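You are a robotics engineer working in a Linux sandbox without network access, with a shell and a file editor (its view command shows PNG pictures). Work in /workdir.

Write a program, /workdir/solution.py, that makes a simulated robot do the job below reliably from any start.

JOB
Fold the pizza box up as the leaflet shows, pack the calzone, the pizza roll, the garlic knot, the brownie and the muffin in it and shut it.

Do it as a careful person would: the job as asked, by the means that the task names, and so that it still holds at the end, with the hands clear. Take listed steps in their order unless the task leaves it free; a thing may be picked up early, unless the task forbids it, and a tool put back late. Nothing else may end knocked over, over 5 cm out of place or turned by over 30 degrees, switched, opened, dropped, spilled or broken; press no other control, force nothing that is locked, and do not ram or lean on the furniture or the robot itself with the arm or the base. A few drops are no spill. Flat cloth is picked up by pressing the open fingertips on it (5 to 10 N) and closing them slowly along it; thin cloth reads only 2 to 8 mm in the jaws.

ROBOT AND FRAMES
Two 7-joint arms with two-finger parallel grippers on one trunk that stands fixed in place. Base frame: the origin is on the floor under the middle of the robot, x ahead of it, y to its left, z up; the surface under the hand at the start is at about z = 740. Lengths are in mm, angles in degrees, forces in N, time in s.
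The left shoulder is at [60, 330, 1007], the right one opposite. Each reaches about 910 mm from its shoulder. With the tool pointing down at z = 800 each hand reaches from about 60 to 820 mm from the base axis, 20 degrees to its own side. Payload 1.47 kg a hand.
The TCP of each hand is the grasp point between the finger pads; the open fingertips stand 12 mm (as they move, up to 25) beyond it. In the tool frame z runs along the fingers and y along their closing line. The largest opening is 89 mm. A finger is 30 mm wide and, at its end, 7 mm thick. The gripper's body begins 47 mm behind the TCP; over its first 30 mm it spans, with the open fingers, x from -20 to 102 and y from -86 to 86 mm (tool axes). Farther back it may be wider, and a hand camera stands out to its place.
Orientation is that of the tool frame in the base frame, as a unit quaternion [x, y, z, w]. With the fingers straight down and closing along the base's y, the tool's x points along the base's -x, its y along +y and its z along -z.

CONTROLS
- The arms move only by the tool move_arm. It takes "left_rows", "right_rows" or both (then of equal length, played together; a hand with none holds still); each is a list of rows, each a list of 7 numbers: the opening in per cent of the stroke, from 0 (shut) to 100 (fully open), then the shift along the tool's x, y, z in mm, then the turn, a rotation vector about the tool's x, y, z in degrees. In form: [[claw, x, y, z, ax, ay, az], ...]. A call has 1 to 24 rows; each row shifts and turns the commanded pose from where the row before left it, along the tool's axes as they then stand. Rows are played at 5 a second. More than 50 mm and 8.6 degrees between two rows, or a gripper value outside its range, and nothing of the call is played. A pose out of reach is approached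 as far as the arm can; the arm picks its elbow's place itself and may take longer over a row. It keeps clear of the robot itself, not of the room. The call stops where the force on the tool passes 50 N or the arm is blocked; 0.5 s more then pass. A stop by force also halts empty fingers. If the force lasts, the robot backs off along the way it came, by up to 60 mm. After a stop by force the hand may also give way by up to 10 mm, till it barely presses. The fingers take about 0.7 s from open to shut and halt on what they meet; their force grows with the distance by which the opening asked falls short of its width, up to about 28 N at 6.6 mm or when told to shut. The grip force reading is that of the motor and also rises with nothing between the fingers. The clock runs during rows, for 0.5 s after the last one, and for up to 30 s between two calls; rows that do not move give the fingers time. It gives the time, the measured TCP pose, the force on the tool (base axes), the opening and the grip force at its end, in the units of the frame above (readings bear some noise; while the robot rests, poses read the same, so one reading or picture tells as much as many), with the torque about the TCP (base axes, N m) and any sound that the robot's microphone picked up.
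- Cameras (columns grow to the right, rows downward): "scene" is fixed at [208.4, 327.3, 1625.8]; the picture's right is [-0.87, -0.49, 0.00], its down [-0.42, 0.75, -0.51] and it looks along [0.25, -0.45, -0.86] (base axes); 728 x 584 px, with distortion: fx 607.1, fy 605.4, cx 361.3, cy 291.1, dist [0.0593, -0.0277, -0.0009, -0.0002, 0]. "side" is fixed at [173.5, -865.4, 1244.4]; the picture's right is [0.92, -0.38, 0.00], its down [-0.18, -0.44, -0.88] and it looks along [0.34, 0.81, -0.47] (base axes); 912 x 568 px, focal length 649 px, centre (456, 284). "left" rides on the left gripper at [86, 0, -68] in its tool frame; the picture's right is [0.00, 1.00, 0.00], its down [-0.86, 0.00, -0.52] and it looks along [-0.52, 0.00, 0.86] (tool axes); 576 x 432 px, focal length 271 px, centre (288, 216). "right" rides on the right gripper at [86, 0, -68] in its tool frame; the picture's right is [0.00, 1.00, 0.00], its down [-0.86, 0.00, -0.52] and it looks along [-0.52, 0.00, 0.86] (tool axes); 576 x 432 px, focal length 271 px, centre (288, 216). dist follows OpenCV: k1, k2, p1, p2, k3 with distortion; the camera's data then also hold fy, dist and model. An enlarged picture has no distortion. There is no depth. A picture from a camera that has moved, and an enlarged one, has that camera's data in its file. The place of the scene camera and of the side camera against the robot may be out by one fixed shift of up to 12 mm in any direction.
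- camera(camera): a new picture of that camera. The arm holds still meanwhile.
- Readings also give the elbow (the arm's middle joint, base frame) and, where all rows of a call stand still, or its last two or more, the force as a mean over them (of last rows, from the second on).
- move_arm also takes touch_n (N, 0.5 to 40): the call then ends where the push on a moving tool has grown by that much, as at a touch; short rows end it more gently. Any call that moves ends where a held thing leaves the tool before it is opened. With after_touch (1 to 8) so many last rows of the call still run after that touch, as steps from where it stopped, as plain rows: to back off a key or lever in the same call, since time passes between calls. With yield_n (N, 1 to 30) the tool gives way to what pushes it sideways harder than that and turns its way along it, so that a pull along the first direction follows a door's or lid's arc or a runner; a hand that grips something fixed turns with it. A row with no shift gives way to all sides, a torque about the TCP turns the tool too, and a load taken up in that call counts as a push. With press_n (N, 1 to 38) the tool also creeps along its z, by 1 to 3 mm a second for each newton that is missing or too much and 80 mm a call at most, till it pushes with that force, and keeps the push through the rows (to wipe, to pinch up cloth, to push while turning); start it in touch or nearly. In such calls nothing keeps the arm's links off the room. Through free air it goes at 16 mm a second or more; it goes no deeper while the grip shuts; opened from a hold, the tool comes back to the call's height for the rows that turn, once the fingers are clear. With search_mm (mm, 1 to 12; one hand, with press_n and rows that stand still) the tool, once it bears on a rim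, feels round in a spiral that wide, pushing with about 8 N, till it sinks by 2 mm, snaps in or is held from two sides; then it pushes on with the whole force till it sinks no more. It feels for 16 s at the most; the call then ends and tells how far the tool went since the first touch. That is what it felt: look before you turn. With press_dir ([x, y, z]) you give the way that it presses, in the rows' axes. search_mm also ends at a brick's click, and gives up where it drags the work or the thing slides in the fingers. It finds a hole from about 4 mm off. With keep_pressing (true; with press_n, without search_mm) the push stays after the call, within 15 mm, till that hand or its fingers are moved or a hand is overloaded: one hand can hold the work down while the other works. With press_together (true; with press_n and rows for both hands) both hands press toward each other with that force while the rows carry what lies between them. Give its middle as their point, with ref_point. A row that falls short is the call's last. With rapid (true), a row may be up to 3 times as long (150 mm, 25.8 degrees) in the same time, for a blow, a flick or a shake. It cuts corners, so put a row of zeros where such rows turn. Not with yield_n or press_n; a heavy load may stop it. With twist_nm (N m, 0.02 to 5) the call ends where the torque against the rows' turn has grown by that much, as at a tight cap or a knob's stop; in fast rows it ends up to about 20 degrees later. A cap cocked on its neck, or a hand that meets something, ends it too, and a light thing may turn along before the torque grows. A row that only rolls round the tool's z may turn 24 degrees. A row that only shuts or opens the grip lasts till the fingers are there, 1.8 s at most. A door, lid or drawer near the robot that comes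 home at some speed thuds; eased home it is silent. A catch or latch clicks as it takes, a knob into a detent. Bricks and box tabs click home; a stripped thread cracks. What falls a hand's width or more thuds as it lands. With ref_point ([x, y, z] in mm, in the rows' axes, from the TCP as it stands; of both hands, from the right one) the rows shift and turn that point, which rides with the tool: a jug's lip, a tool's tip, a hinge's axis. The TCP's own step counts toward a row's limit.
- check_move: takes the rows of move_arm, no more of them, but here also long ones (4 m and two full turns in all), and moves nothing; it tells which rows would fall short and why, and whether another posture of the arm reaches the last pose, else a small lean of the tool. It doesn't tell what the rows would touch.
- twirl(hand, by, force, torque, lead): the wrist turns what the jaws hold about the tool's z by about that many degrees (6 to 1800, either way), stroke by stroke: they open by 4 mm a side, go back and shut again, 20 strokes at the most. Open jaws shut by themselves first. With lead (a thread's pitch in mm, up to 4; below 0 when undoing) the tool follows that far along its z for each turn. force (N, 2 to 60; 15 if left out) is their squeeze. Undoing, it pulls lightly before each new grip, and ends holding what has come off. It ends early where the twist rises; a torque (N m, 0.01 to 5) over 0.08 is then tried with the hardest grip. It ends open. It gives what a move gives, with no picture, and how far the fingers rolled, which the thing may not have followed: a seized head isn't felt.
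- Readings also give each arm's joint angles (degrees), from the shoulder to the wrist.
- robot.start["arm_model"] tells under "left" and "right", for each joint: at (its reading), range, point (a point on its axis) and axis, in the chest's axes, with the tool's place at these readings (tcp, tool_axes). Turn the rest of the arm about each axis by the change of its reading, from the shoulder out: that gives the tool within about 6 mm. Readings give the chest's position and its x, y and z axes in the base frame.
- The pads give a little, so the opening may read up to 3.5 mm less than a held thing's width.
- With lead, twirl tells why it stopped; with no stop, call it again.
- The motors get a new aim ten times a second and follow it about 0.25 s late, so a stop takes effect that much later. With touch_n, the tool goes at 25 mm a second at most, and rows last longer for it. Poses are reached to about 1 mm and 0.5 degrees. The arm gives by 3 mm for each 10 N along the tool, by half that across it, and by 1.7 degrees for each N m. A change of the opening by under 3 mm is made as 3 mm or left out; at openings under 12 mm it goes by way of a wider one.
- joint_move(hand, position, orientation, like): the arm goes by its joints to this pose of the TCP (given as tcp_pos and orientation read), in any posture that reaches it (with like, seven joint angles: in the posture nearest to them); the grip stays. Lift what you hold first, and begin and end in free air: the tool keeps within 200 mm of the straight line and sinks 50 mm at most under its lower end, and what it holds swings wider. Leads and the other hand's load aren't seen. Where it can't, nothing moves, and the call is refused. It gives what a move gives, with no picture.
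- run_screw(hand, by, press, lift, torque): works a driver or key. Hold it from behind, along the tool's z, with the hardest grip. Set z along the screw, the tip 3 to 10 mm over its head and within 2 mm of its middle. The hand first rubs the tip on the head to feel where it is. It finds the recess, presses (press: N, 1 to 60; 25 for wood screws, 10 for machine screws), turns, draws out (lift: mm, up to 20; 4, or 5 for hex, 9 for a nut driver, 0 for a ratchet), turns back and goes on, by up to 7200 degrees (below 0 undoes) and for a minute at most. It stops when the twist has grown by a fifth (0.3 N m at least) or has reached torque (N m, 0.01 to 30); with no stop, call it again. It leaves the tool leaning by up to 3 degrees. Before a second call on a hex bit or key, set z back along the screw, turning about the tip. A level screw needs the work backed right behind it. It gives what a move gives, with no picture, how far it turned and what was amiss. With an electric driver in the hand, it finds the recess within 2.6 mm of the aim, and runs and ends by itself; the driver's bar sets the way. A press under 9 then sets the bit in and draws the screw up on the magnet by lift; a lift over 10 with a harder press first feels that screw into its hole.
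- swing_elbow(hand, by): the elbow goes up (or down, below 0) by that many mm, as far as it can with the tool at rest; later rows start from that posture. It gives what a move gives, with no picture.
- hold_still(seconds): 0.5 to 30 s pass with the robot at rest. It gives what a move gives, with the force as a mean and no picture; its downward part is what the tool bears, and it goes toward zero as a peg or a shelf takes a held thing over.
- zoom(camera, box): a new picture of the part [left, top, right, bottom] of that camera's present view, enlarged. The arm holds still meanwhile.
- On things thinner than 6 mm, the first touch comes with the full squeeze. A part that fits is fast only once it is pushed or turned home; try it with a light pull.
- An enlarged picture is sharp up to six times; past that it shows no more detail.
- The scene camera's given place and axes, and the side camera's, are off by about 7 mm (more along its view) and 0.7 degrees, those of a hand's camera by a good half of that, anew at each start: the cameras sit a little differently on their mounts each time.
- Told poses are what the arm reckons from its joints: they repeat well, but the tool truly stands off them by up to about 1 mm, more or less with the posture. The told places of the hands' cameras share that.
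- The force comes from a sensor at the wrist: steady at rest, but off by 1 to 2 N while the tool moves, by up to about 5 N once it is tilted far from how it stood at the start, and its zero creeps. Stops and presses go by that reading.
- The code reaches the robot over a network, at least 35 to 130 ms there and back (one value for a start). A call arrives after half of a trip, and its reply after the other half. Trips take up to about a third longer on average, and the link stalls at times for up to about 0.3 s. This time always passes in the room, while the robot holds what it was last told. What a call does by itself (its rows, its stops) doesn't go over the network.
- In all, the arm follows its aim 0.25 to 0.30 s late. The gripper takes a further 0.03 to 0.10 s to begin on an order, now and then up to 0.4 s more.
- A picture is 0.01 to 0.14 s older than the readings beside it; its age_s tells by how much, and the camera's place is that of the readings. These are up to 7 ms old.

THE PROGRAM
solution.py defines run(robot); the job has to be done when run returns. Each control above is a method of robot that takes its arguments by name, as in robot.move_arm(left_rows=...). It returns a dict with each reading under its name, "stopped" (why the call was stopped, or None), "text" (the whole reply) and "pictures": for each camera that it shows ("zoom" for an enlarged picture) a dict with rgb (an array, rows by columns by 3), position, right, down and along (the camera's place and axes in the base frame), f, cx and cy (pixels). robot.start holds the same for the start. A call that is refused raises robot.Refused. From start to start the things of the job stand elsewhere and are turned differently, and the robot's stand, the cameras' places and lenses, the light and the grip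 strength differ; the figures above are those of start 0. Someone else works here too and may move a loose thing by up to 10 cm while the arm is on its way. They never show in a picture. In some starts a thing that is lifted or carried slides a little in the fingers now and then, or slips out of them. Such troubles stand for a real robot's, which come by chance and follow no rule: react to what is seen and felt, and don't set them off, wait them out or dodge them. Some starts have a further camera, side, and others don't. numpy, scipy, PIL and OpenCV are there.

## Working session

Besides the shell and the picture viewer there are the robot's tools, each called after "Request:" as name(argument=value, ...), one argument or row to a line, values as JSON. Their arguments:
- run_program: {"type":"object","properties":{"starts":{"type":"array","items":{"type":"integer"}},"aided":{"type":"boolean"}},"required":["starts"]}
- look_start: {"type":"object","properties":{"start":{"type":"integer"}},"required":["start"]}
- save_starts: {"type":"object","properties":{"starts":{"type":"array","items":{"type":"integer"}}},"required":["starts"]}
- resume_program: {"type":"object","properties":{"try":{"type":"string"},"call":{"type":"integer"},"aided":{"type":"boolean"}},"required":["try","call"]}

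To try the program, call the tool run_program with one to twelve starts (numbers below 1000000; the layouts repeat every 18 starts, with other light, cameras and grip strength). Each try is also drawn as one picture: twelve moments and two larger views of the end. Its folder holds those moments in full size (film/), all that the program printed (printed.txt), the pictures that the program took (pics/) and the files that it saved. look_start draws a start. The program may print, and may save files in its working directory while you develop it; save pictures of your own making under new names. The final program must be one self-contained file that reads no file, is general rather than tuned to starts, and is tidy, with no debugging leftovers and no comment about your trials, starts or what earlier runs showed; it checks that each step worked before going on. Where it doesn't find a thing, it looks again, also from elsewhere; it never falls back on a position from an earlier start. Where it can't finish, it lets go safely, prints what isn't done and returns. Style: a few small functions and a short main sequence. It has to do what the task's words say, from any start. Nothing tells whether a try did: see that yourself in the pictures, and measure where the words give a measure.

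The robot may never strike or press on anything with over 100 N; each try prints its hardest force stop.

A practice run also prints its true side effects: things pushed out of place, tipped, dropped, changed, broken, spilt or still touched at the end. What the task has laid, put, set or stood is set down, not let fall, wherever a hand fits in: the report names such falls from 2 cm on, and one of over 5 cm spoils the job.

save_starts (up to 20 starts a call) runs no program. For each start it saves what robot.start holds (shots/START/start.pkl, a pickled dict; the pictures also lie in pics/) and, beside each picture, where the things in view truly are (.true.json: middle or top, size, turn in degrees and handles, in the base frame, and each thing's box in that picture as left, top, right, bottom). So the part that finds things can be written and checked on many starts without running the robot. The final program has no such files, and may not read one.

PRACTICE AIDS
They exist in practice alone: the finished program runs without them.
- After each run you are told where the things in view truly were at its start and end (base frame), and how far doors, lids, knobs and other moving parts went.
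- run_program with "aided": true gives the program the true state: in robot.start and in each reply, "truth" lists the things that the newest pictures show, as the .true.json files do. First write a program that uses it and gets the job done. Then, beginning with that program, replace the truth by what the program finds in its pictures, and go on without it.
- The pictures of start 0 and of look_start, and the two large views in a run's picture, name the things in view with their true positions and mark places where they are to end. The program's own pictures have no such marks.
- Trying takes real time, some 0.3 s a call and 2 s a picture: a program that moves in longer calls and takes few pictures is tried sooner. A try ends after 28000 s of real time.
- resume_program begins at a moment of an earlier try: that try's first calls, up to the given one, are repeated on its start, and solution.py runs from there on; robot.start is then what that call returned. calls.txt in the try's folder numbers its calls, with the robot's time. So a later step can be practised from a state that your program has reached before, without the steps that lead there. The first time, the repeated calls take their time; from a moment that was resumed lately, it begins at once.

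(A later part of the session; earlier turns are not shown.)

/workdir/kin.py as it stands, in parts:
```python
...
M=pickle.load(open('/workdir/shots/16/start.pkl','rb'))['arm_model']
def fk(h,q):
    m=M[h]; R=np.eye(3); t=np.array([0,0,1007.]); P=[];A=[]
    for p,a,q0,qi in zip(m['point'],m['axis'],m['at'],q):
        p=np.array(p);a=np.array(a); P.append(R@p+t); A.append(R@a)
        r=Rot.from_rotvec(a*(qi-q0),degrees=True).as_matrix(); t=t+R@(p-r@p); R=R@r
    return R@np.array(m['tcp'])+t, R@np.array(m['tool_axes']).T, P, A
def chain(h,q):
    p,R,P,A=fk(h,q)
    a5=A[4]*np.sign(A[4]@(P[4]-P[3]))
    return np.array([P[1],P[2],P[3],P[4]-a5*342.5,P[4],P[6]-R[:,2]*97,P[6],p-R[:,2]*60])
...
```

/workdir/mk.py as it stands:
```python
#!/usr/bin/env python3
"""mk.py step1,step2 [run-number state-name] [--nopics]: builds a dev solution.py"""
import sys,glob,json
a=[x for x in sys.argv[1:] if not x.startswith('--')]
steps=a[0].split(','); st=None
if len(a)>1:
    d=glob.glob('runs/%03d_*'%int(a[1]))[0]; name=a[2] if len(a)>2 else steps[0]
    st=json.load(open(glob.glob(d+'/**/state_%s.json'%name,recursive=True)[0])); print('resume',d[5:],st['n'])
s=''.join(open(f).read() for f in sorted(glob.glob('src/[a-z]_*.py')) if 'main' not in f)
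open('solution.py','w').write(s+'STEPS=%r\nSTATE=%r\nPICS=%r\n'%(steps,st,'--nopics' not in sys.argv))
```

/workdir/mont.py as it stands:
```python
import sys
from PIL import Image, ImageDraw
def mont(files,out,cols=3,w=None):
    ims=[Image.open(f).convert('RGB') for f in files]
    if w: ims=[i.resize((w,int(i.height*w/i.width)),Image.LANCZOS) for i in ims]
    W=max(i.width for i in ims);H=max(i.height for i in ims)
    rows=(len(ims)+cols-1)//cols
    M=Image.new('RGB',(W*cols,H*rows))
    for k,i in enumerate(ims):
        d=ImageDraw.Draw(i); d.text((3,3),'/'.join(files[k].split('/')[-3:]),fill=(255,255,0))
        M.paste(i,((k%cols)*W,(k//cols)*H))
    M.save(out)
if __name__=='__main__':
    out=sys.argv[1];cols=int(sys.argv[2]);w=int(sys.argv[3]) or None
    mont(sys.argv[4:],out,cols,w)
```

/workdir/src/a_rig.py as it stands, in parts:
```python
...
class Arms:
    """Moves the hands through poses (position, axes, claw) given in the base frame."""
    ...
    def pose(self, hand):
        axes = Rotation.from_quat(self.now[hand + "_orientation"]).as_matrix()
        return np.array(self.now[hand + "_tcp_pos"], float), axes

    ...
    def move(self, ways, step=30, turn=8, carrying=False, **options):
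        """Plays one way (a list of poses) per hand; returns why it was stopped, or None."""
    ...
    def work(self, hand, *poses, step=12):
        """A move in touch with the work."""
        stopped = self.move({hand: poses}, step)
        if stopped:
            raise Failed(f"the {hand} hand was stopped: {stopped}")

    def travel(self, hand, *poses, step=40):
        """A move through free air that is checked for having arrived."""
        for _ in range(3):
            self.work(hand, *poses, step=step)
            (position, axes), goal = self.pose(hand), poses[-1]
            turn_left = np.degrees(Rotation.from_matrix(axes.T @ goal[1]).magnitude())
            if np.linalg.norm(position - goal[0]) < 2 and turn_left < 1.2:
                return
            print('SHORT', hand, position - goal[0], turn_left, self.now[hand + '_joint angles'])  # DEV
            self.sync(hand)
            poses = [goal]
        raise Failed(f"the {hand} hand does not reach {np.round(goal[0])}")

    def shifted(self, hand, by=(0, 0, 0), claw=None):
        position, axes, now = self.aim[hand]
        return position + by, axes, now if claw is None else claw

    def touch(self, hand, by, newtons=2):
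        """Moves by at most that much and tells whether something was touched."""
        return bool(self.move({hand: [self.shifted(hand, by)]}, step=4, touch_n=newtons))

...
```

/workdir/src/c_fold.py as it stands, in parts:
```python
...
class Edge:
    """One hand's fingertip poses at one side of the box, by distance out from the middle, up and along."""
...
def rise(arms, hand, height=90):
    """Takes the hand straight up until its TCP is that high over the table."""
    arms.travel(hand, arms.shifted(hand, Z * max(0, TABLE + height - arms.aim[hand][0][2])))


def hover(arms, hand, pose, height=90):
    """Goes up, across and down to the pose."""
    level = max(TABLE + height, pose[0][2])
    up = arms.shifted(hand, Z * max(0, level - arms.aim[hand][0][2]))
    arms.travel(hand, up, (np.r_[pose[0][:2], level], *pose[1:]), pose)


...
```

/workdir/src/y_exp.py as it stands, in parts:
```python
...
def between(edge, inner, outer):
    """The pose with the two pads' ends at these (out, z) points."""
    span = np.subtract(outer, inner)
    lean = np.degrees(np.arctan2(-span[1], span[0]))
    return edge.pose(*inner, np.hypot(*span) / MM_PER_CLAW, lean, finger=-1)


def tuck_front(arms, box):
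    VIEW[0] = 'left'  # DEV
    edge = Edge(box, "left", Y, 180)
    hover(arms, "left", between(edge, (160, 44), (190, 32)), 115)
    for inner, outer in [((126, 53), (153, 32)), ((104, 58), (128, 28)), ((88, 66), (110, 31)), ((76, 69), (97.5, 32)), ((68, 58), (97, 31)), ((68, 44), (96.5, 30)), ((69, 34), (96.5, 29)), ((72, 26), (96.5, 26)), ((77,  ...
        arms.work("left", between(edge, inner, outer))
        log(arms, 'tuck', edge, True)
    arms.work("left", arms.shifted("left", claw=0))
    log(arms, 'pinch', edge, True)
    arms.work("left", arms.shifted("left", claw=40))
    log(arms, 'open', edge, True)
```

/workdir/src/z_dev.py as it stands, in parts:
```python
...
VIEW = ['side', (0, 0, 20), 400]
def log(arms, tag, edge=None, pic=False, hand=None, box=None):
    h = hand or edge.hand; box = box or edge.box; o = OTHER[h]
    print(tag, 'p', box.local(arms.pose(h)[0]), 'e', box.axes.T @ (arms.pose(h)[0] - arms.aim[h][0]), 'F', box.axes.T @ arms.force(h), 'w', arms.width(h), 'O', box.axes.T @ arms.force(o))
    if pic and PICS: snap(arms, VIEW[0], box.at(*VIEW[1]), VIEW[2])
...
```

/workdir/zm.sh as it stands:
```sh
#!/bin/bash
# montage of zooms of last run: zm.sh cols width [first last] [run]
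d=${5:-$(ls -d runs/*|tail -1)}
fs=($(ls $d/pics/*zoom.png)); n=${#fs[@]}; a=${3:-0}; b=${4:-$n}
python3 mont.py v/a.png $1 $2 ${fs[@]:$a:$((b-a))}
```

```bash
cd /workdir; head -14 runs/031_start16/printed.txt | cut -c1-170; ./zm.sh 3 480 8 20
```

```text
== roll_front call 104 t 154.8
grip p [  0.4 111.8  90.4] e [0.4 2.7 1.1] F [-0.8  3.1  2.8] w 2.9 O [-1.9 -3.8 22.2]
     ([430.0, -159.0, 741.0], 175.0, 0) iw=3 wt=23 fw=65 rbe=82 lbe=81 lfe=82 rfe=86 rs=81
bend p [  0.3 115.6  83.3] e [0.3 0.3 2.1] F [-0.3 -0.1  3.4] w 2.9 O [-1.7 -3.5 22.1]
     ([430.0, -159.0, 741.0], 175.0, 0) iw=13 wt=37 fw=49 rbe=82 lbe=81 lfe=81 rfe=86 rs=81
bend p [  0.4 130.6  62.5] e [ 0.4 -1.7  3.3] F [-0.5 -2.2  4.5] w 2.9 O [-1.6 -3.8 21.8]
     ([430.0, -159.0, 741.0], 175.0, 0) iw=14 wt=67 fw=16 rbe=82 lfe=81 rfe=86 lbe=81 rs=81
free p [  0.1 145.8  68. ] e [ 0.1  1.1 -0.4] F [0.1 0.  0.7] w 30.8 O [-2.  -3.5 22. ]
     ([430.0, -159.0, 741.0], 175.0, 0) wt=37 fw=27 rbe=82 lbe=81 lfe=81 rfe=86 rs=81
free p [ -0.6 145.6 119.2] e [-0.6  0.9 -0.8] F [0.2 0.3 0.7] w 30.8 O [-1.6 -3.3 21.9]
     ([430.0, -159.0, 741.0], 175.0, 0) rbe=82 lbe=81 wt=37 rs=81 ls=77 fw=27 lfe=81
== tuck_front call 116 t 166.7
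SHORT left [0.8 2.4 0.8] 0.5488027911368255 [32.7, 15.4, 1.3, 131.0, 41.7, 28.5, -7.2]
tuck p [ -0.3 153.4  60.5] e [-0.3 -1.  -1.1] F [-0.6  2.1  2.3] w 33.6 O [-2.2 -3.  22. ]
```

View /workdir/v/a.png

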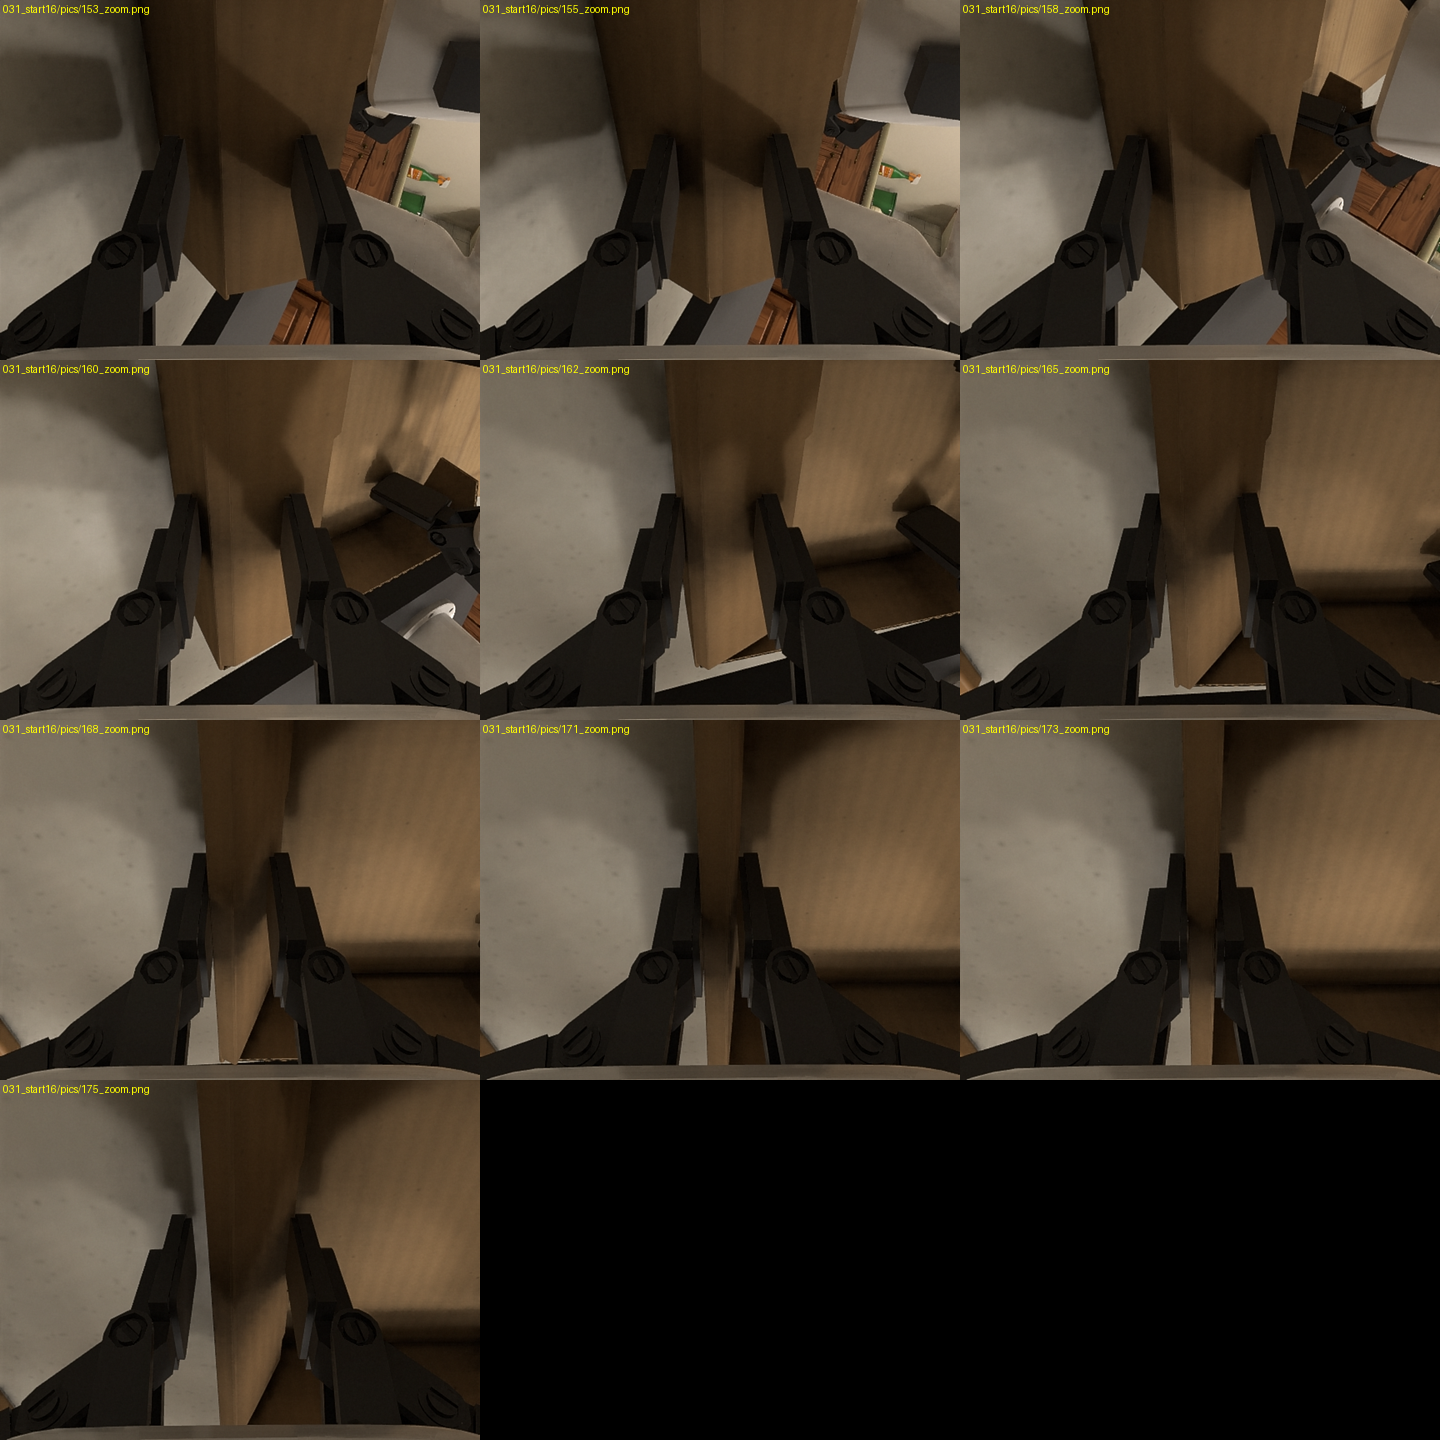

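```bash
cd /workdir; python3 - <<'E'
s=open('src/y_exp.py').read()
s=s.replace("((72, 26), (96.5, 26)), ((77, 20), (96.5, 20)), ((84, 15), (96, 15))]","((73, 28), (96.5, 28)), ((84, 24), (96, 24))]")
s=s.replace("""    log(arms, 'pinch', edge, True)
""","""    log(arms, 'pinch', edge, True)
    for _ in range(4):
        arms.work("left", arms.shifted("left", -4 * Z))
        log(arms, 'down', edge, True)
""")
open('src/y_exp.py','w').write(s)
E
./mk.py tuck_front 31 tuck_front
```

```text
resume 031_start16 116
```

Request:
resume_program(
  try="031_start16",
  call=116,
  aided=true,
)

```text
start 16: the program ran to its end; ended at 193 s after 35 calls; force stops 0; side effects: pizza box is still touched; pizza box inner is still touched; picture: runs/032_start16/film.png
truly, at the start (base frame, mm): pizza box middle [397.0, -127.0, 741.0], turned 165.0 degrees; calzone middle [320.0, 193.0, 764.0], turned -93.0 degrees; pizza box inside top [397.0, -129.0, 743.0], turned 165.0 degrees; pizza roll middle [422.0, 191.0, 763.0], turned -93.0 degrees; garlic knot middle [524.0, 186.0, 763.0], turned -93.0 degrees; brownie middle [368.0, 122.0, 763.0], turned -93.0 degrees; muffin middle [470.0, 117.0, 766.0], turned -93.0 degrees; dishtowel middle [677.0, 156.0, 768.0], its own corners [[634.0, 176.0, 741.0], [664.0, 237.0, 766.0], [632.0, 220.0, 768.0], [717.0, 38.0, 754.0]], 16% lying open; pizza box right side middle [291.0, -98.0, 741.0], turned to 0.0 degrees (shut 90.0, open 0.0); pizza box back wall middle [367.0, -239.0, 741.0], turned to -0.0 degrees (shut 90.0, open 0.0); bread board middle [420.0, 155.0, 746.0], turned -93.0 degrees; pizza box right back ear middle [260.0, -209.0, 741.0], turned to 0.0 degrees (shut 90.0, open 0.0); pizza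 box left side middle [504.0, -157.0, 741.0], turned to 0.0 degrees (shut 90.0, open 0.0); pizza box front wall middle [428.0, -16.0, 741.0], turned to -0.0 degrees (shut 90.0, open 0.0); pizza box right front ear middle [322.0, 16.0, 741.0], turned to -0.0 degrees (shut 90.0, open 0.0); pizza box wall top middle [435.0, 8.0, 741.0], turned to 0.0 degrees (shut 90.0, open 0.0)
truly, at the end (base frame, mm): pizza box middle [430.0, -161.0, 741.0], turned 175.0 degrees; calzone middle [320.0, 193.0, 764.0], turned -93.0 degrees; pizza box inside top [430.0, -162.0, 743.0], turned 175.0 degrees; pizza roll middle [422.0, 191.0, 763.0], turned -93.0 degrees; garlic knot middle [524.0, 186.0, 763.0], turned -93.0 degrees; brownie middle [368.0, 122.0, 763.0], turned -93.0 degrees; muffin middle [470.0, 117.0, 766.0], turned -93.0 degrees; pizza box wall top middle [439.0, -68.0, 785.0], turned to 85.0 degrees (shut 90.0, open 0.0); pizza box inner wall middle [437.0, -88.0, 773.0], turned to 45.3 degrees (shut 90.0, open 0.0); pizza box front wall middle [439.0, -66.0, 763.0], turned to 86.6 degrees (shut 90.0, open 0.0); pizza box left front ear middle [501.0, -76.0, 764.0], turned to 89.3 degrees (shut 90.0, open 0.0); pizza box right front ear middle [376.0, -64.0, 764.0], turned to 89.3 degrees (shut 90.0, open 0.0); pizza box back wall middle [420.0, -276.0, 741.0], turned to 0.0 degrees (shut 90.0, open 0.0); pizza box right back ear middle [357.0, -249.0, 764.0], turned to 81.7 degrees (shut 90.0, open 0.0); pizza box left back ear middle [487.0, -261.0, 764.0], turned to 80.8 degrees (shut 90.0, open 0.0); pizza box right side middle [341.0, -153.0, 763.0], turned to 88.5 degrees (shut 90.0, open 0.0)
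truly, parts that move: pizza box right side turns from 90 (shut) to 0 (open) degrees: 0 at the start, 0 to 90.1 on the way, 88.5 at the end; pizza box back wall turns from 90 (shut) to 0 (open) degrees: -0 at the start, -0 to 0.2 on the way, 0 at the end; pizza box right back ear turns from 90 (shut) to 0 (open) degrees: 0 at the start, 0 to 81.7 on the way, 81.7 at the end; pizza box left side turns from 90 (shut) to 0 (open) degrees: 0 at the start, 0 to 77.1 on the way, 77.1 at the end; pizza box front wall turns from 90 (shut) to 0 (open) degrees: -0 at the start, -0 to 91.9 on the way, 86.6 at the end; pizza box right front ear turns from 90 (shut) to 0 (open) degrees: -0 at the start, -0 to 100.6 on the way, 89.3 at the end; pizza box wall top turns from 90 (shut) to 0 (open) degrees: 0 at the start, 0 to 97.2 on the way, 85 at the end; pizza box inner wall turns from 90 (shut) to 0 (open) degrees: 7.2 at the start, 1.4 to 60.6 on the way, 45.3 at the end
([430.0, -159.0, 741.0], 175.0, 0) wt=52 iw=4 fw=77 rfe=87 lfe=86 rbe=82 lbe=81 rs=80
tuck p [ -0.9 106.9  60.2] e [-0.9 -0.2 -2.2] F [-1.1  3.9  1.6] w 42.8 O [-1.9 -2.9 21.6]
     ([430.0, -159.0, 741.0], 175.0, 0) wt=49 iw=3 fw=85 rfe=90 lfe=93 rbe=82 lbe=81 rs=80
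tuck p [-0.9 97.1 62.5] e [-0.9 -1.6  0.6] F [-1.4  3.6  4.3] w 38.8 O [-1.7 -2.9 21.5]
     ([430.0, -159.0, 741.0], 175.0, 0) wt=55 iw=9 fw=92 rfe=101 lfe=105 rbe=82 lbe=81 rs=81
STOPPED stopped in row 3 (left hand): the held thing left the tool; the commanded pose is now the measured one
tuck p [ 0.1 90.3 61.4] e [ 0.1 -2.7  2.5] F [-1.1 -0.1  6.3] w 33.2 O [-0.4 -0.2  4.1]
     ([430.0, -159.0, 741.0], 175.0, 0) wt=68 iw=24 fw=91 rfe=99 lfe=102 rbe=82 lbe=81 rs=85
STOPPED stopped in row 2 (left hand): the held thing left the tool; the commanded pose is now the measured one
tuck p [ 0.8 85.  58.1] e [ 0.8 -2.2  2.4] F [ 0.2 -0.2  5.7] w 28.3 O [ 0.5 -0.8  1.7]
     ([430.0, -160.0, 741.0], 175.0, 0) wt=91 iw=24 fw=90 lfe=93 rfe=93 rbe=82 lbe=81 rs=89
tuck p [ 0.7 82.7 55.3] e [ 0.7 -2.1  2.4] F [ 0.4 -0.1  6. ] w 23.9 O [-0.2 -0.1  1.9]
     ([430.0, -160.0, 741.0], 175.0, 0) wt=96 iw=37 fw=90 lfe=91 rfe=91 rbe=82 lbe=81 rs=90
tuck p [ 0.6 86.9 53.7] e [ 0.6 -3.1  4.6] F [-0.9  0.5  9.7] w 16.0 O [-0.2 -0.5  1.7]
     ([430.0, -160.0, 741.0], 175.0, 0) wt=97 iw=59 fw=89 lfe=90 rfe=90 rbe=82 lbe=81 rs=90
pinch p [ 0.6 87.2 53.7] e [ 0.6 -2.8  4.6] F [-0.7  0.7 10.6] w 15.6 O [-0.1 -0.6  1.4]
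     ([430.0, -160.0, 741.0], 175.0, 0) wt=97 iw=60 fw=89 lfe=90 rfe=90 rbe=82 lbe=81 rs=90
down p [ 0.7 87.3 53.6] e [ 0.7 -2.7  8.5] F [-3.5  2.5 15.8] w 15.6 O [ 0.1 -0.7  1.6]
     ([430.0, -160.0, 741.0], 175.0, 0) wt=97 iw=60 fw=89 lfe=90 rfe=90 rbe=82 lbe=81 rs=90
down p [ 0.7 87.2 53.6] e [ 0.7 -2.8 12.5] F [-6.6  5.5 24.2] w 15.6 O [ 0.6 -0.6  1.3]
     ([430.0, -160.0, 741.0], 175.0, 0) wt=97 iw=60 fw=89 lfe=90 rfe=90 rbe=82 lbe=81 rs=90
down p [ 0.8 87.1 53.6] e [ 0.8 -2.9 16.5] F [-9.9  8.8 32.3] w 15.6 O [ 0.4 -0.4  1.1]
     ([430.0, -160.0, 741.0], 175.0, 0) wt=97 iw=60 fw=89 lfe=90 rfe=90 rbe=82 lbe=81 rs=90
down p [ 1.1 86.8 53.6] e [ 1.1 -3.2 20.5] F [-12.3  10.5  38.6] w 15.6 O [ 0.4 -0.2  0.8]
     ([430.0, -161.0, 741.0], 175.0, 0) wt=97 iw=61 fw=89 lfe=90 rfe=90 rbe=82 lbe=81 rs=90
open p [ 0.8 86.  55.1] e [ 0.8 -4.  22. ] F [-0.  -0.6  3.4] w 35.5 O [-0.8 -0.3  2. ]
     ([430.0, -161.0, 741.0], 175.0, 0) wt=85 iw=45 fw=87 lfe=89 rfe=89 rbe=82 lbe=81 rs=88
== end call 151 t 192.6
```

```bash
cd /workdir; python3 - <<'E'
s=open('src/y_exp.py').read()
i=s.index("    for inner, outer in [");j=s.index("        arms.work(\"left\", between(edge, inner, outer))")
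s=s[:i]+"""    for inner, outer in [((126, 53), (153, 32)), ((104, 58), (128, 28)), ((88, 66), (110, 31)), ((76, 69), (99, 32)), ((65, 59), (99, 31)), ((59, 45), (98.5, 29)), ((59, 31), (98, 24)), ((63, 19), (97.5, 17)), ((70, 13), (97, 13)), ((78, 12), (96.5, 12)), ((84, 13), (96, 13))]:
"""+s[j:]
s=s.replace("range(4)","range(3)").replace("-4 * Z","-3 * Z")
open('src/y_exp.py','w').write(s)
E
./mk.py tuck_front 31 tuck_front
```

```text
resume 031_start16 116
```

Request:
resume_program(
  try="031_start16",
  call=116,
  aided=true,
)

```text
start 16: the program ran to its end; ended at 192 s after 36 calls; force stops 0; side effects: pizza box is still touched; picture: runs/033_start16/film.png
truly, at the start (base frame, mm): pizza box middle [397.0, -127.0, 741.0], turned 165.0 degrees; calzone middle [320.0, 193.0, 764.0], turned -93.0 degrees; pizza box inside top [397.0, -129.0, 743.0], turned 165.0 degrees; pizza roll middle [422.0, 191.0, 763.0], turned -93.0 degrees; garlic knot middle [524.0, 186.0, 763.0], turned -93.0 degrees; brownie middle [368.0, 122.0, 763.0], turned -93.0 degrees; muffin middle [470.0, 117.0, 766.0], turned -93.0 degrees; dishtowel middle [677.0, 156.0, 768.0], its own corners [[634.0, 176.0, 741.0], [664.0, 237.0, 766.0], [632.0, 220.0, 768.0], [717.0, 38.0, 754.0]], 16% lying open; pizza box right side middle [291.0, -98.0, 741.0], turned to 0.0 degrees (shut 90.0, open 0.0); pizza box back wall middle [367.0, -239.0, 741.0], turned to -0.0 degrees (shut 90.0, open 0.0); bread board middle [420.0, 155.0, 746.0], turned -93.0 degrees; pizza box right back ear middle [260.0, -209.0, 741.0], turned to 0.0 degrees (shut 90.0, open 0.0); pizza box left side middle [504.0, -157.0, 741.0], turned to 0.0 degrees (shut 90.0, open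 0.0); pizza box front wall middle [428.0, -16.0, 741.0], turned to -0.0 degrees (shut 90.0, open 0.0); pizza box right front ear middle [322.0, 16.0, 741.0], turned to -0.0 degrees (shut 90.0, open 0.0); pizza box wall top middle [435.0, 8.0, 741.0], turned to 0.0 degrees (shut 90.0, open 0.0)
truly, at the end (base frame, mm): pizza box middle [431.0, -159.0, 741.0], turned 175.0 degrees; calzone middle [320.0, 193.0, 764.0], turned -93.0 degrees; pizza box inside top [430.0, -161.0, 743.0], turned 175.0 degrees; pizza roll middle [422.0, 191.0, 763.0], turned -93.0 degrees; garlic knot middle [524.0, 186.0, 763.0], turned -93.0 degrees; brownie middle [368.0, 122.0, 763.0], turned -93.0 degrees; muffin middle [470.0, 117.0, 766.0], turned -93.0 degrees; pizza box wall top middle [439.0, -68.0, 786.0], turned to 72.5 degrees (shut 90.0, open 0.0); pizza box inner wall middle [438.0, -72.0, 765.0], turned to 106.1 degrees (shut 90.0, open 0.0); pizza box front wall middle [439.0, -65.0, 763.0], turned to 89.7 degrees (shut 90.0, open 0.0); pizza box left front ear middle [501.0, -74.0, 764.0], turned to 89.6 degrees (shut 90.0, open 0.0); pizza box right front ear middle [376.0, -63.0, 764.0], turned to 89.6 degrees (shut 90.0, open 0.0); pizza box back wall middle [420.0, -274.0, 741.0], turned to 0.0 degrees (shut 90.0, open 0.0); pizza box right back ear middle [357.0, -247.0, 764.0], turned to 81.7 degrees (shut 90.0, open 0.0); pizza box left back ear middle [488.0, -259.0, 764.0], turned to 80.8 degrees (shut 90.0, open 0.0); pizza box right side middle [341.0, -151.0, 763.0], turned to 88.3 degrees (shut 90.0, open 0.0)
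truly, parts that move: pizza box right side turns from 90 (shut) to 0 (open) degrees: 0 at the start, 0 to 88.7 on the way, 88.3 at the end; pizza box back wall turns from 90 (shut) to 0 (open) degrees: -0 at the start, -0 to 0.2 on the way, 0 at the end; pizza box right back ear turns from 90 (shut) to 0 (open) degrees: 0 at the start, 0 to 81.7 on the way, 81.7 at the end; pizza box left side turns from 90 (shut) to 0 (open) degrees: 0 at the start, 0 to 77.1 on the way, 77.1 at the end; pizza box front wall turns from 90 (shut) to 0 (open) degrees: -0 at the start, -0 to 91.6 on the way, 89.7 at the end; pizza box right front ear turns from 90 (shut) to 0 (open) degrees: -0 at the start, -0 to 100.3 on the way, 89.6 at the end; pizza box wall top turns from 90 (shut) to 0 (open) degrees: 0 at the start, 0 to 86 on the way, 72.5 at the end; pizza box inner wall turns from 90 (shut) to 0 (open) degrees: 1.4 at the start, 1.4 to 108.9 on the way, 106.1 at the end
wt=52 iw=4 fw=77 rfe=87 lfe=86 rbe=82 lbe=81 rs=80
tuck p [ -1.1 106.5  61.2] e [-1.1 -1.  -1.7] F [0.4 1.6 0.6] w 44.5 O [-2.  -2.8 21.6]
     ([430.0, -159.0, 741.0], 175.0, 0) wt=51 iw=4 fw=84 rfe=88 lfe=92 rbe=82 lbe=81 rs=80
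tuck p [-1.5 94.7 63.2] e [-1.5 -2.2  0. ] F [-1.1  2.   3.5] w 44.5 O [-1.2 -2.4 20.6]
     ([430.0, -159.0, 741.0], 175.0, 0) wt=57 iw=8 fw=92 rfe=100 lfe=105 rbe=82 lbe=81 rs=82
tuck p [-1.3 84.5 62.1] e [-1.3 -3.1  3.2] F [-1.9  1.2  7.7] w 42.4 O [-1.7 -2.6 21.2]
     ([430.0, -159.0, 741.0], 175.0, 0) wt=58 iw=32 fw=91 rfe=100 lfe=107 rbe=82 lbe=81 rs=83
STOPPED stopped in row 2 (left hand): the held thing left the tool; the commanded pose is now the measured one
tuck p [-0.1 81.3 51.6] e [-0.1 -1.4  0.7] F [-0.7 -0.1  4.3] w 39.1 O [-0.3 -0.   3.9]
     ([430.0, -159.0, 741.0], 175.0, 0) wt=66 iw=54 fw=88 rfe=92 lfe=92 rbe=82 lbe=81 rs=86
tuck p [ 0.2 80.1 43.2] e [ 0.2 -1.5  1.1] F [-0.1 -0.7  3.8] w 34.8 O [-0.5  0.3  4.7]
     ([430.0, -159.0, 741.0], 175.0, 0) wt=76 iw=60 fw=89 rfe=91 lfe=91 rbe=82 lbe=81 rs=88
tuck p [ 1.2 82.  38.9] e [ 1.2 -1.5  1.2] F [0.1 0.5 4.5] w 27.2 O [-0.1 -0.2  4.1]
     ([430.0, -159.0, 741.0], 175.0, 0) wt=82 iw=68 fw=89 lfe=91 rfe=91 rbe=82 lbe=81 rs=88
tuck p [ 1.  86.1 38.2] e [ 1.  -1.1  1.2] F [0.4 0.1 4.4] w 19.9 O [-0.2  0.1  4. ]
     ([430.0, -159.0, 741.0], 175.0, 0) wt=86 iw=76 fw=89 lfe=90 rfe=90 rbe=82 lbe=81 rs=89
tuck p [ 0.4 88.7 38.5] e [ 0.4 -1.3  0.4] F [ 0.8 -2.3  2.3] w 15.6 O [-0.3  0.6  4.1]
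     ([430.0, -159.0, 741.0], 175.0, 0) wt=76 iw=93 fw=89 lfe=90 rfe=90 rbe=82 lbe=81 rs=88
pinch p [ 0.7 91.1 38.7] e [0.7 1.1 0.6] F [-0.8  2.7  6.3] w 9.1 O [-0.3  0.2  4. ]
     ([430.0, -159.0, 741.0], 175.0, 0) wt=71 iw=109 fw=90 lfe=90 rfe=90 rbe=82 lbe=81 rs=88
down p [ 0.7 91.  38.7] e [0.7 1.  3.6] F [-2.7  4.2 10.1] w 9.1 O [0.1 0.1 3.8]
     ([430.0, -159.0, 741.0], 175.0, 0) wt=71 iw=109 fw=90 lfe=90 rfe=90 rbe=82 lbe=81 rs=88
down p [ 0.8 90.9 38.7] e [0.8 0.9 6.6] F [-4.9  6.1 15.6] w 9.1 O [0.2 0.1 3.6]
     ([430.0, -159.0, 741.0], 175.0, 0) wt=71 iw=109 fw=90 lfe=90 rfe=90 rbe=82 lbe=81 rs=88
down p [ 1.4 90.7 38. ] e [1.4 0.7 8.9] F [-6.   6.7 20. ] w 9.1 O [ 0.2 -0.3  3.6]
     ([431.0, -159.0, 741.0], 175.0, 0) wt=72 iw=108 fw=90 lfe=90 rfe=90 rbe=82 lbe=81 rs=88
open p [ 1.3 91.  37.9] e [1.3 1.  8.8] F [0.1 0.  0.5] w 35.5 O [-0.3 -0.2  4.3]
     ([431.0, -159.0, 741.0], 175.0, 0) wt=72 iw=106 fw=90 lfe=90 rfe=90 rbe=82 lbe=81 rs=88
== end call 152 t 191.8
```

```bash
cd /workdir; grep -i -n "sound\|click" runs/033_start16/printed.txt runs/032_start16/printed.txt runs/031_start16/printed.txt| cut -c1-200; cat >> src/y_exp.py <<'E'


def seat_front(arms, box):
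    VIEW[0] = 'left'  # DEV
    edge = Edge(box, "left", Y, 180)
    hover(arms, "left", edge.pose(90.5, 54, 0, finger=0), 80)
    arms.touch("left", -12 * Z)
    for _ in range(4):
        arms.work("left", arms.shifted("left", -3 * Z))
        print(arms.now['text'][:300].replace('\n', ' | ') if _ == 0 else '')
        log(arms, 'down', edge, True)
    rise(arms, "left", 100)
    log(arms, 'up', edge, True)
E
./mk.py seat_front 33 end
```

```text
resume 033_start16 152
```

Request:
resume_program(
  try="033_start16",
  call=152,
  aided=true,
)

```text
start 16: the program ran to its end; ended at 199 s after 13 calls; force stops 0; side effects: pizza box is still touched; picture: runs/034_start16/film.png
truly, at the start (base frame, mm): pizza box middle [397.0, -127.0, 741.0], turned 165.0 degrees; calzone middle [320.0, 193.0, 764.0], turned -93.0 degrees; pizza box inside top [397.0, -129.0, 743.0], turned 165.0 degrees; pizza roll middle [422.0, 191.0, 763.0], turned -93.0 degrees; garlic knot middle [524.0, 186.0, 763.0], turned -93.0 degrees; brownie middle [368.0, 122.0, 763.0], turned -93.0 degrees; muffin middle [470.0, 117.0, 766.0], turned -93.0 degrees; dishtowel middle [677.0, 156.0, 768.0], its own corners [[634.0, 176.0, 741.0], [664.0, 237.0, 766.0], [632.0, 220.0, 768.0], [717.0, 38.0, 754.0]], 16% lying open; pizza box right side middle [291.0, -98.0, 741.0], turned to 0.0 degrees (shut 90.0, open 0.0); pizza box back wall middle [367.0, -239.0, 741.0], turned to -0.0 degrees (shut 90.0, open 0.0); bread board middle [420.0, 155.0, 746.0], turned -93.0 degrees; pizza box right back ear middle [260.0, -209.0, 741.0], turned to 0.0 degrees (shut 90.0, open 0.0); pizza box left side middle [504.0, -157.0, 741.0], turned to 0.0 degrees (shut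 90.0, open 0.0); pizza box front wall middle [428.0, -16.0, 741.0], turned to -0.0 degrees (shut 90.0, open 0.0); pizza box right front ear middle [322.0, 16.0, 741.0], turned to -0.0 degrees (shut 90.0, open 0.0); pizza box wall top middle [435.0, 8.0, 741.0], turned to 0.0 degrees (shut 90.0, open 0.0)
truly, at the end (base frame, mm): pizza box middle [431.0, -159.0, 741.0], turned 175.0 degrees; calzone middle [320.0, 193.0, 764.0], turned -93.0 degrees; pizza box inside top [430.0, -161.0, 743.0], turned 175.0 degrees; pizza roll middle [422.0, 191.0, 763.0], turned -93.0 degrees; garlic knot middle [524.0, 186.0, 763.0], turned -93.0 degrees; brownie middle [368.0, 122.0, 763.0], turned -93.0 degrees; muffin middle [470.0, 117.0, 766.0], turned -93.0 degrees; pizza box wall top middle [439.0, -68.0, 785.0], turned to 80.6 degrees (shut 90.0, open 0.0); pizza box back wall middle [420.0, -274.0, 741.0], turned to 0.0 degrees (shut 90.0, open 0.0); pizza box inner wall middle [438.0, -72.0, 764.0], turned to 98.3 degrees (shut 90.0, open 0.0); pizza box front wall middle [439.0, -65.0, 763.0], turned to 89.4 degrees (shut 90.0, open 0.0); pizza box right back ear middle [357.0, -247.0, 763.0], turned to 81.7 degrees (shut 90.0, open 0.0); pizza box left back ear middle [487.0, -259.0, 763.0], turned to 80.8 degrees (shut 90.0, open 0.0); pizza box left front ear middle [501.0, -74.0, 764.0], turned to 89.5 degrees (shut 90.0, open 0.0); pizza box right front ear middle [376.0, -63.0, 764.0], turned to 89.5 degrees (shut 90.0, open 0.0); pizza box right side middle [341.0, -151.0, 763.0], turned to 88.7 degrees (shut 90.0, open 0.0)
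truly, parts that move: pizza box right side turns from 90 (shut) to 0 (open) degrees: 0 at the start, 0 to 88.7 on the way, 88.7 at the end; pizza box back wall turns from 90 (shut) to 0 (open) degrees: -0 at the start, -0 to 0.2 on the way, 0 at the end; pizza box right back ear turns from 90 (shut) to 0 (open) degrees: 0 at the start, 0 to 81.7 on the way, 81.7 at the end; pizza box left side turns from 90 (shut) to 0 (open) degrees: 0 at the start, 0 to 77.1 on the way, 77.1 at the end; pizza box front wall turns from 90 (shut) to 0 (open) degrees: -0 at the start, -0 to 91.6 on the way, 89.4 at the end; pizza box right front ear turns from 90 (shut) to 0 (open) degrees: -0 at the start, -0 to 100.3 on the way, 89.5 at the end; pizza box wall top turns from 90 (shut) to 0 (open) degrees: 0 at the start, 0 to 86 on the way, 80.6 at the end; pizza box inner wall turns from 90 (shut) to 0 (open) degrees: 1.4 at the start, 1.4 to 108.9 on the way, 98.3 at the end
== seat_front call 152 t 191.9
clock: 195.5 | left_tcp_pos: [440.0, -69.3, 811.9] | left_orientation: [0.999, -0.044, 0.002, 0.001] | left_ft_force: [-1.1, 1.2, 5.7] | left_ft_torque: [0.04, 0.09, -0.01] | left_gripper_width: 0.0 | left_gripper_force: 22.7 | left_joint angles: [59.0, 27.2, -13.8, 108.4, 8.8, 45.2, 35.5] | left_elbow: [163.0, 182
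down p [ 1.1 90.1 71.9] e [ 0.2 -0.4  2.8] F [-1.2  1.1  5.7] w 0.0 O [0.7 0.1 1.7]
     ([431.0, -159.0, 741.0], 175.0, 0) wt=76 iw=102 fw=90 lfe=90 rbe=82 rfe=90 lbe=81 rs=88

down p [ 1.1 89.9 71.5] e [ 0.2 -0.6  5.4] F [-2.1  1.5  8.9] w 0.0 O [ 0.6 -0.   1.7]
     ([431.0, -159.0, 741.0], 175.0, 0) wt=78 iw=100 fw=90 lfe=90 rbe=82 rfe=90 lbe=81 rs=88
SOUND ['heard: click, click']

down p [ 1.3 89.2 71. ] e [ 0.4 -1.4  7.9] F [-4.1  2.1 13.5] w 0.0 O [ 0.8 -0.1  1.8]
     ([431.0, -159.0, 741.0], 175.0, 0) wt=80 iw=98 fw=91 lfe=91 rbe=82 rfe=91 lbe=81 rs=89

down p [ 1.3 89.1 70.9] e [ 0.4 -1.5 10.8] F [-5.6  3.9 19. ] w 0.0 O [ 0.7 -0.   1.8]
     ([431.0, -159.0, 741.0], 175.0, 0) wt=80 iw=98 fw=91 lfe=91 rbe=82 rfe=91 lbe=81 rs=89
up p [  0.7  90.4 100.4] e [-0.2 -0.1  0.4] F [ 0.1 -0.3  0.7] w 0.0 O [-0.2  0.3  2.3]
     ([431.0, -159.0, 741.0], 175.0, 0) wt=81 iw=98 fw=89 rbe=82 lbe=81 lfe=90 rfe=90 rs=89
== end call 165 t 199.3
```

```bash
cd /workdir
python3 - <<'E'
from kin import *
for h in ('left','right'): print(M[h]['range'])
q=np.array([36.0, 16.1, -1.3, 130.3, 42.7, 28.9, -7.4]); p,R,P,A=fk('left',q); print(p); c=chain('left',q); print(c); print(np.linalg.norm(c[4]-c[0]), np.linalg.norm(c[-2]-p))
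for q4 in (0,10,20,60,90,120,130,150,170): q[3]=q4; c=chain('left',q); print(q4,round(np.linalg.norm(c[4]-c[0])),end='; ')
E
```

```text
[[-175.0, 175.0], [-116.0, 118.0], [-175.0, 175.0], [-3.0, 181.0], [-175.0, 175.0], [-95.0, 178.0], [-175.0, 175.0]]
[[-175.0, 175.0], [-116.0, 118.0], [-175.0, 175.0], [-3.0, 181.0], [-175.0, 175.0], [-95.0, 178.0], [-175.0, 175.0]]
[446.  20. 799.]
[[  60.  330. 1007.]
 [ 126.  282. 1289.]
 [ 167.  254. 1274.]
 [ 220.  217. 1317.]
 [ 377.  110. 1032.]
 [ 453.  112. 1028.]
 [ 450.   76.  938.]
 [ 447.   43.  855.]]
386.53079181005387 149.8001668890926
0 636; 10 645; 20 649; 60 615; 90 542; 120 431; 130 388; 150 293; 170 191; 
```

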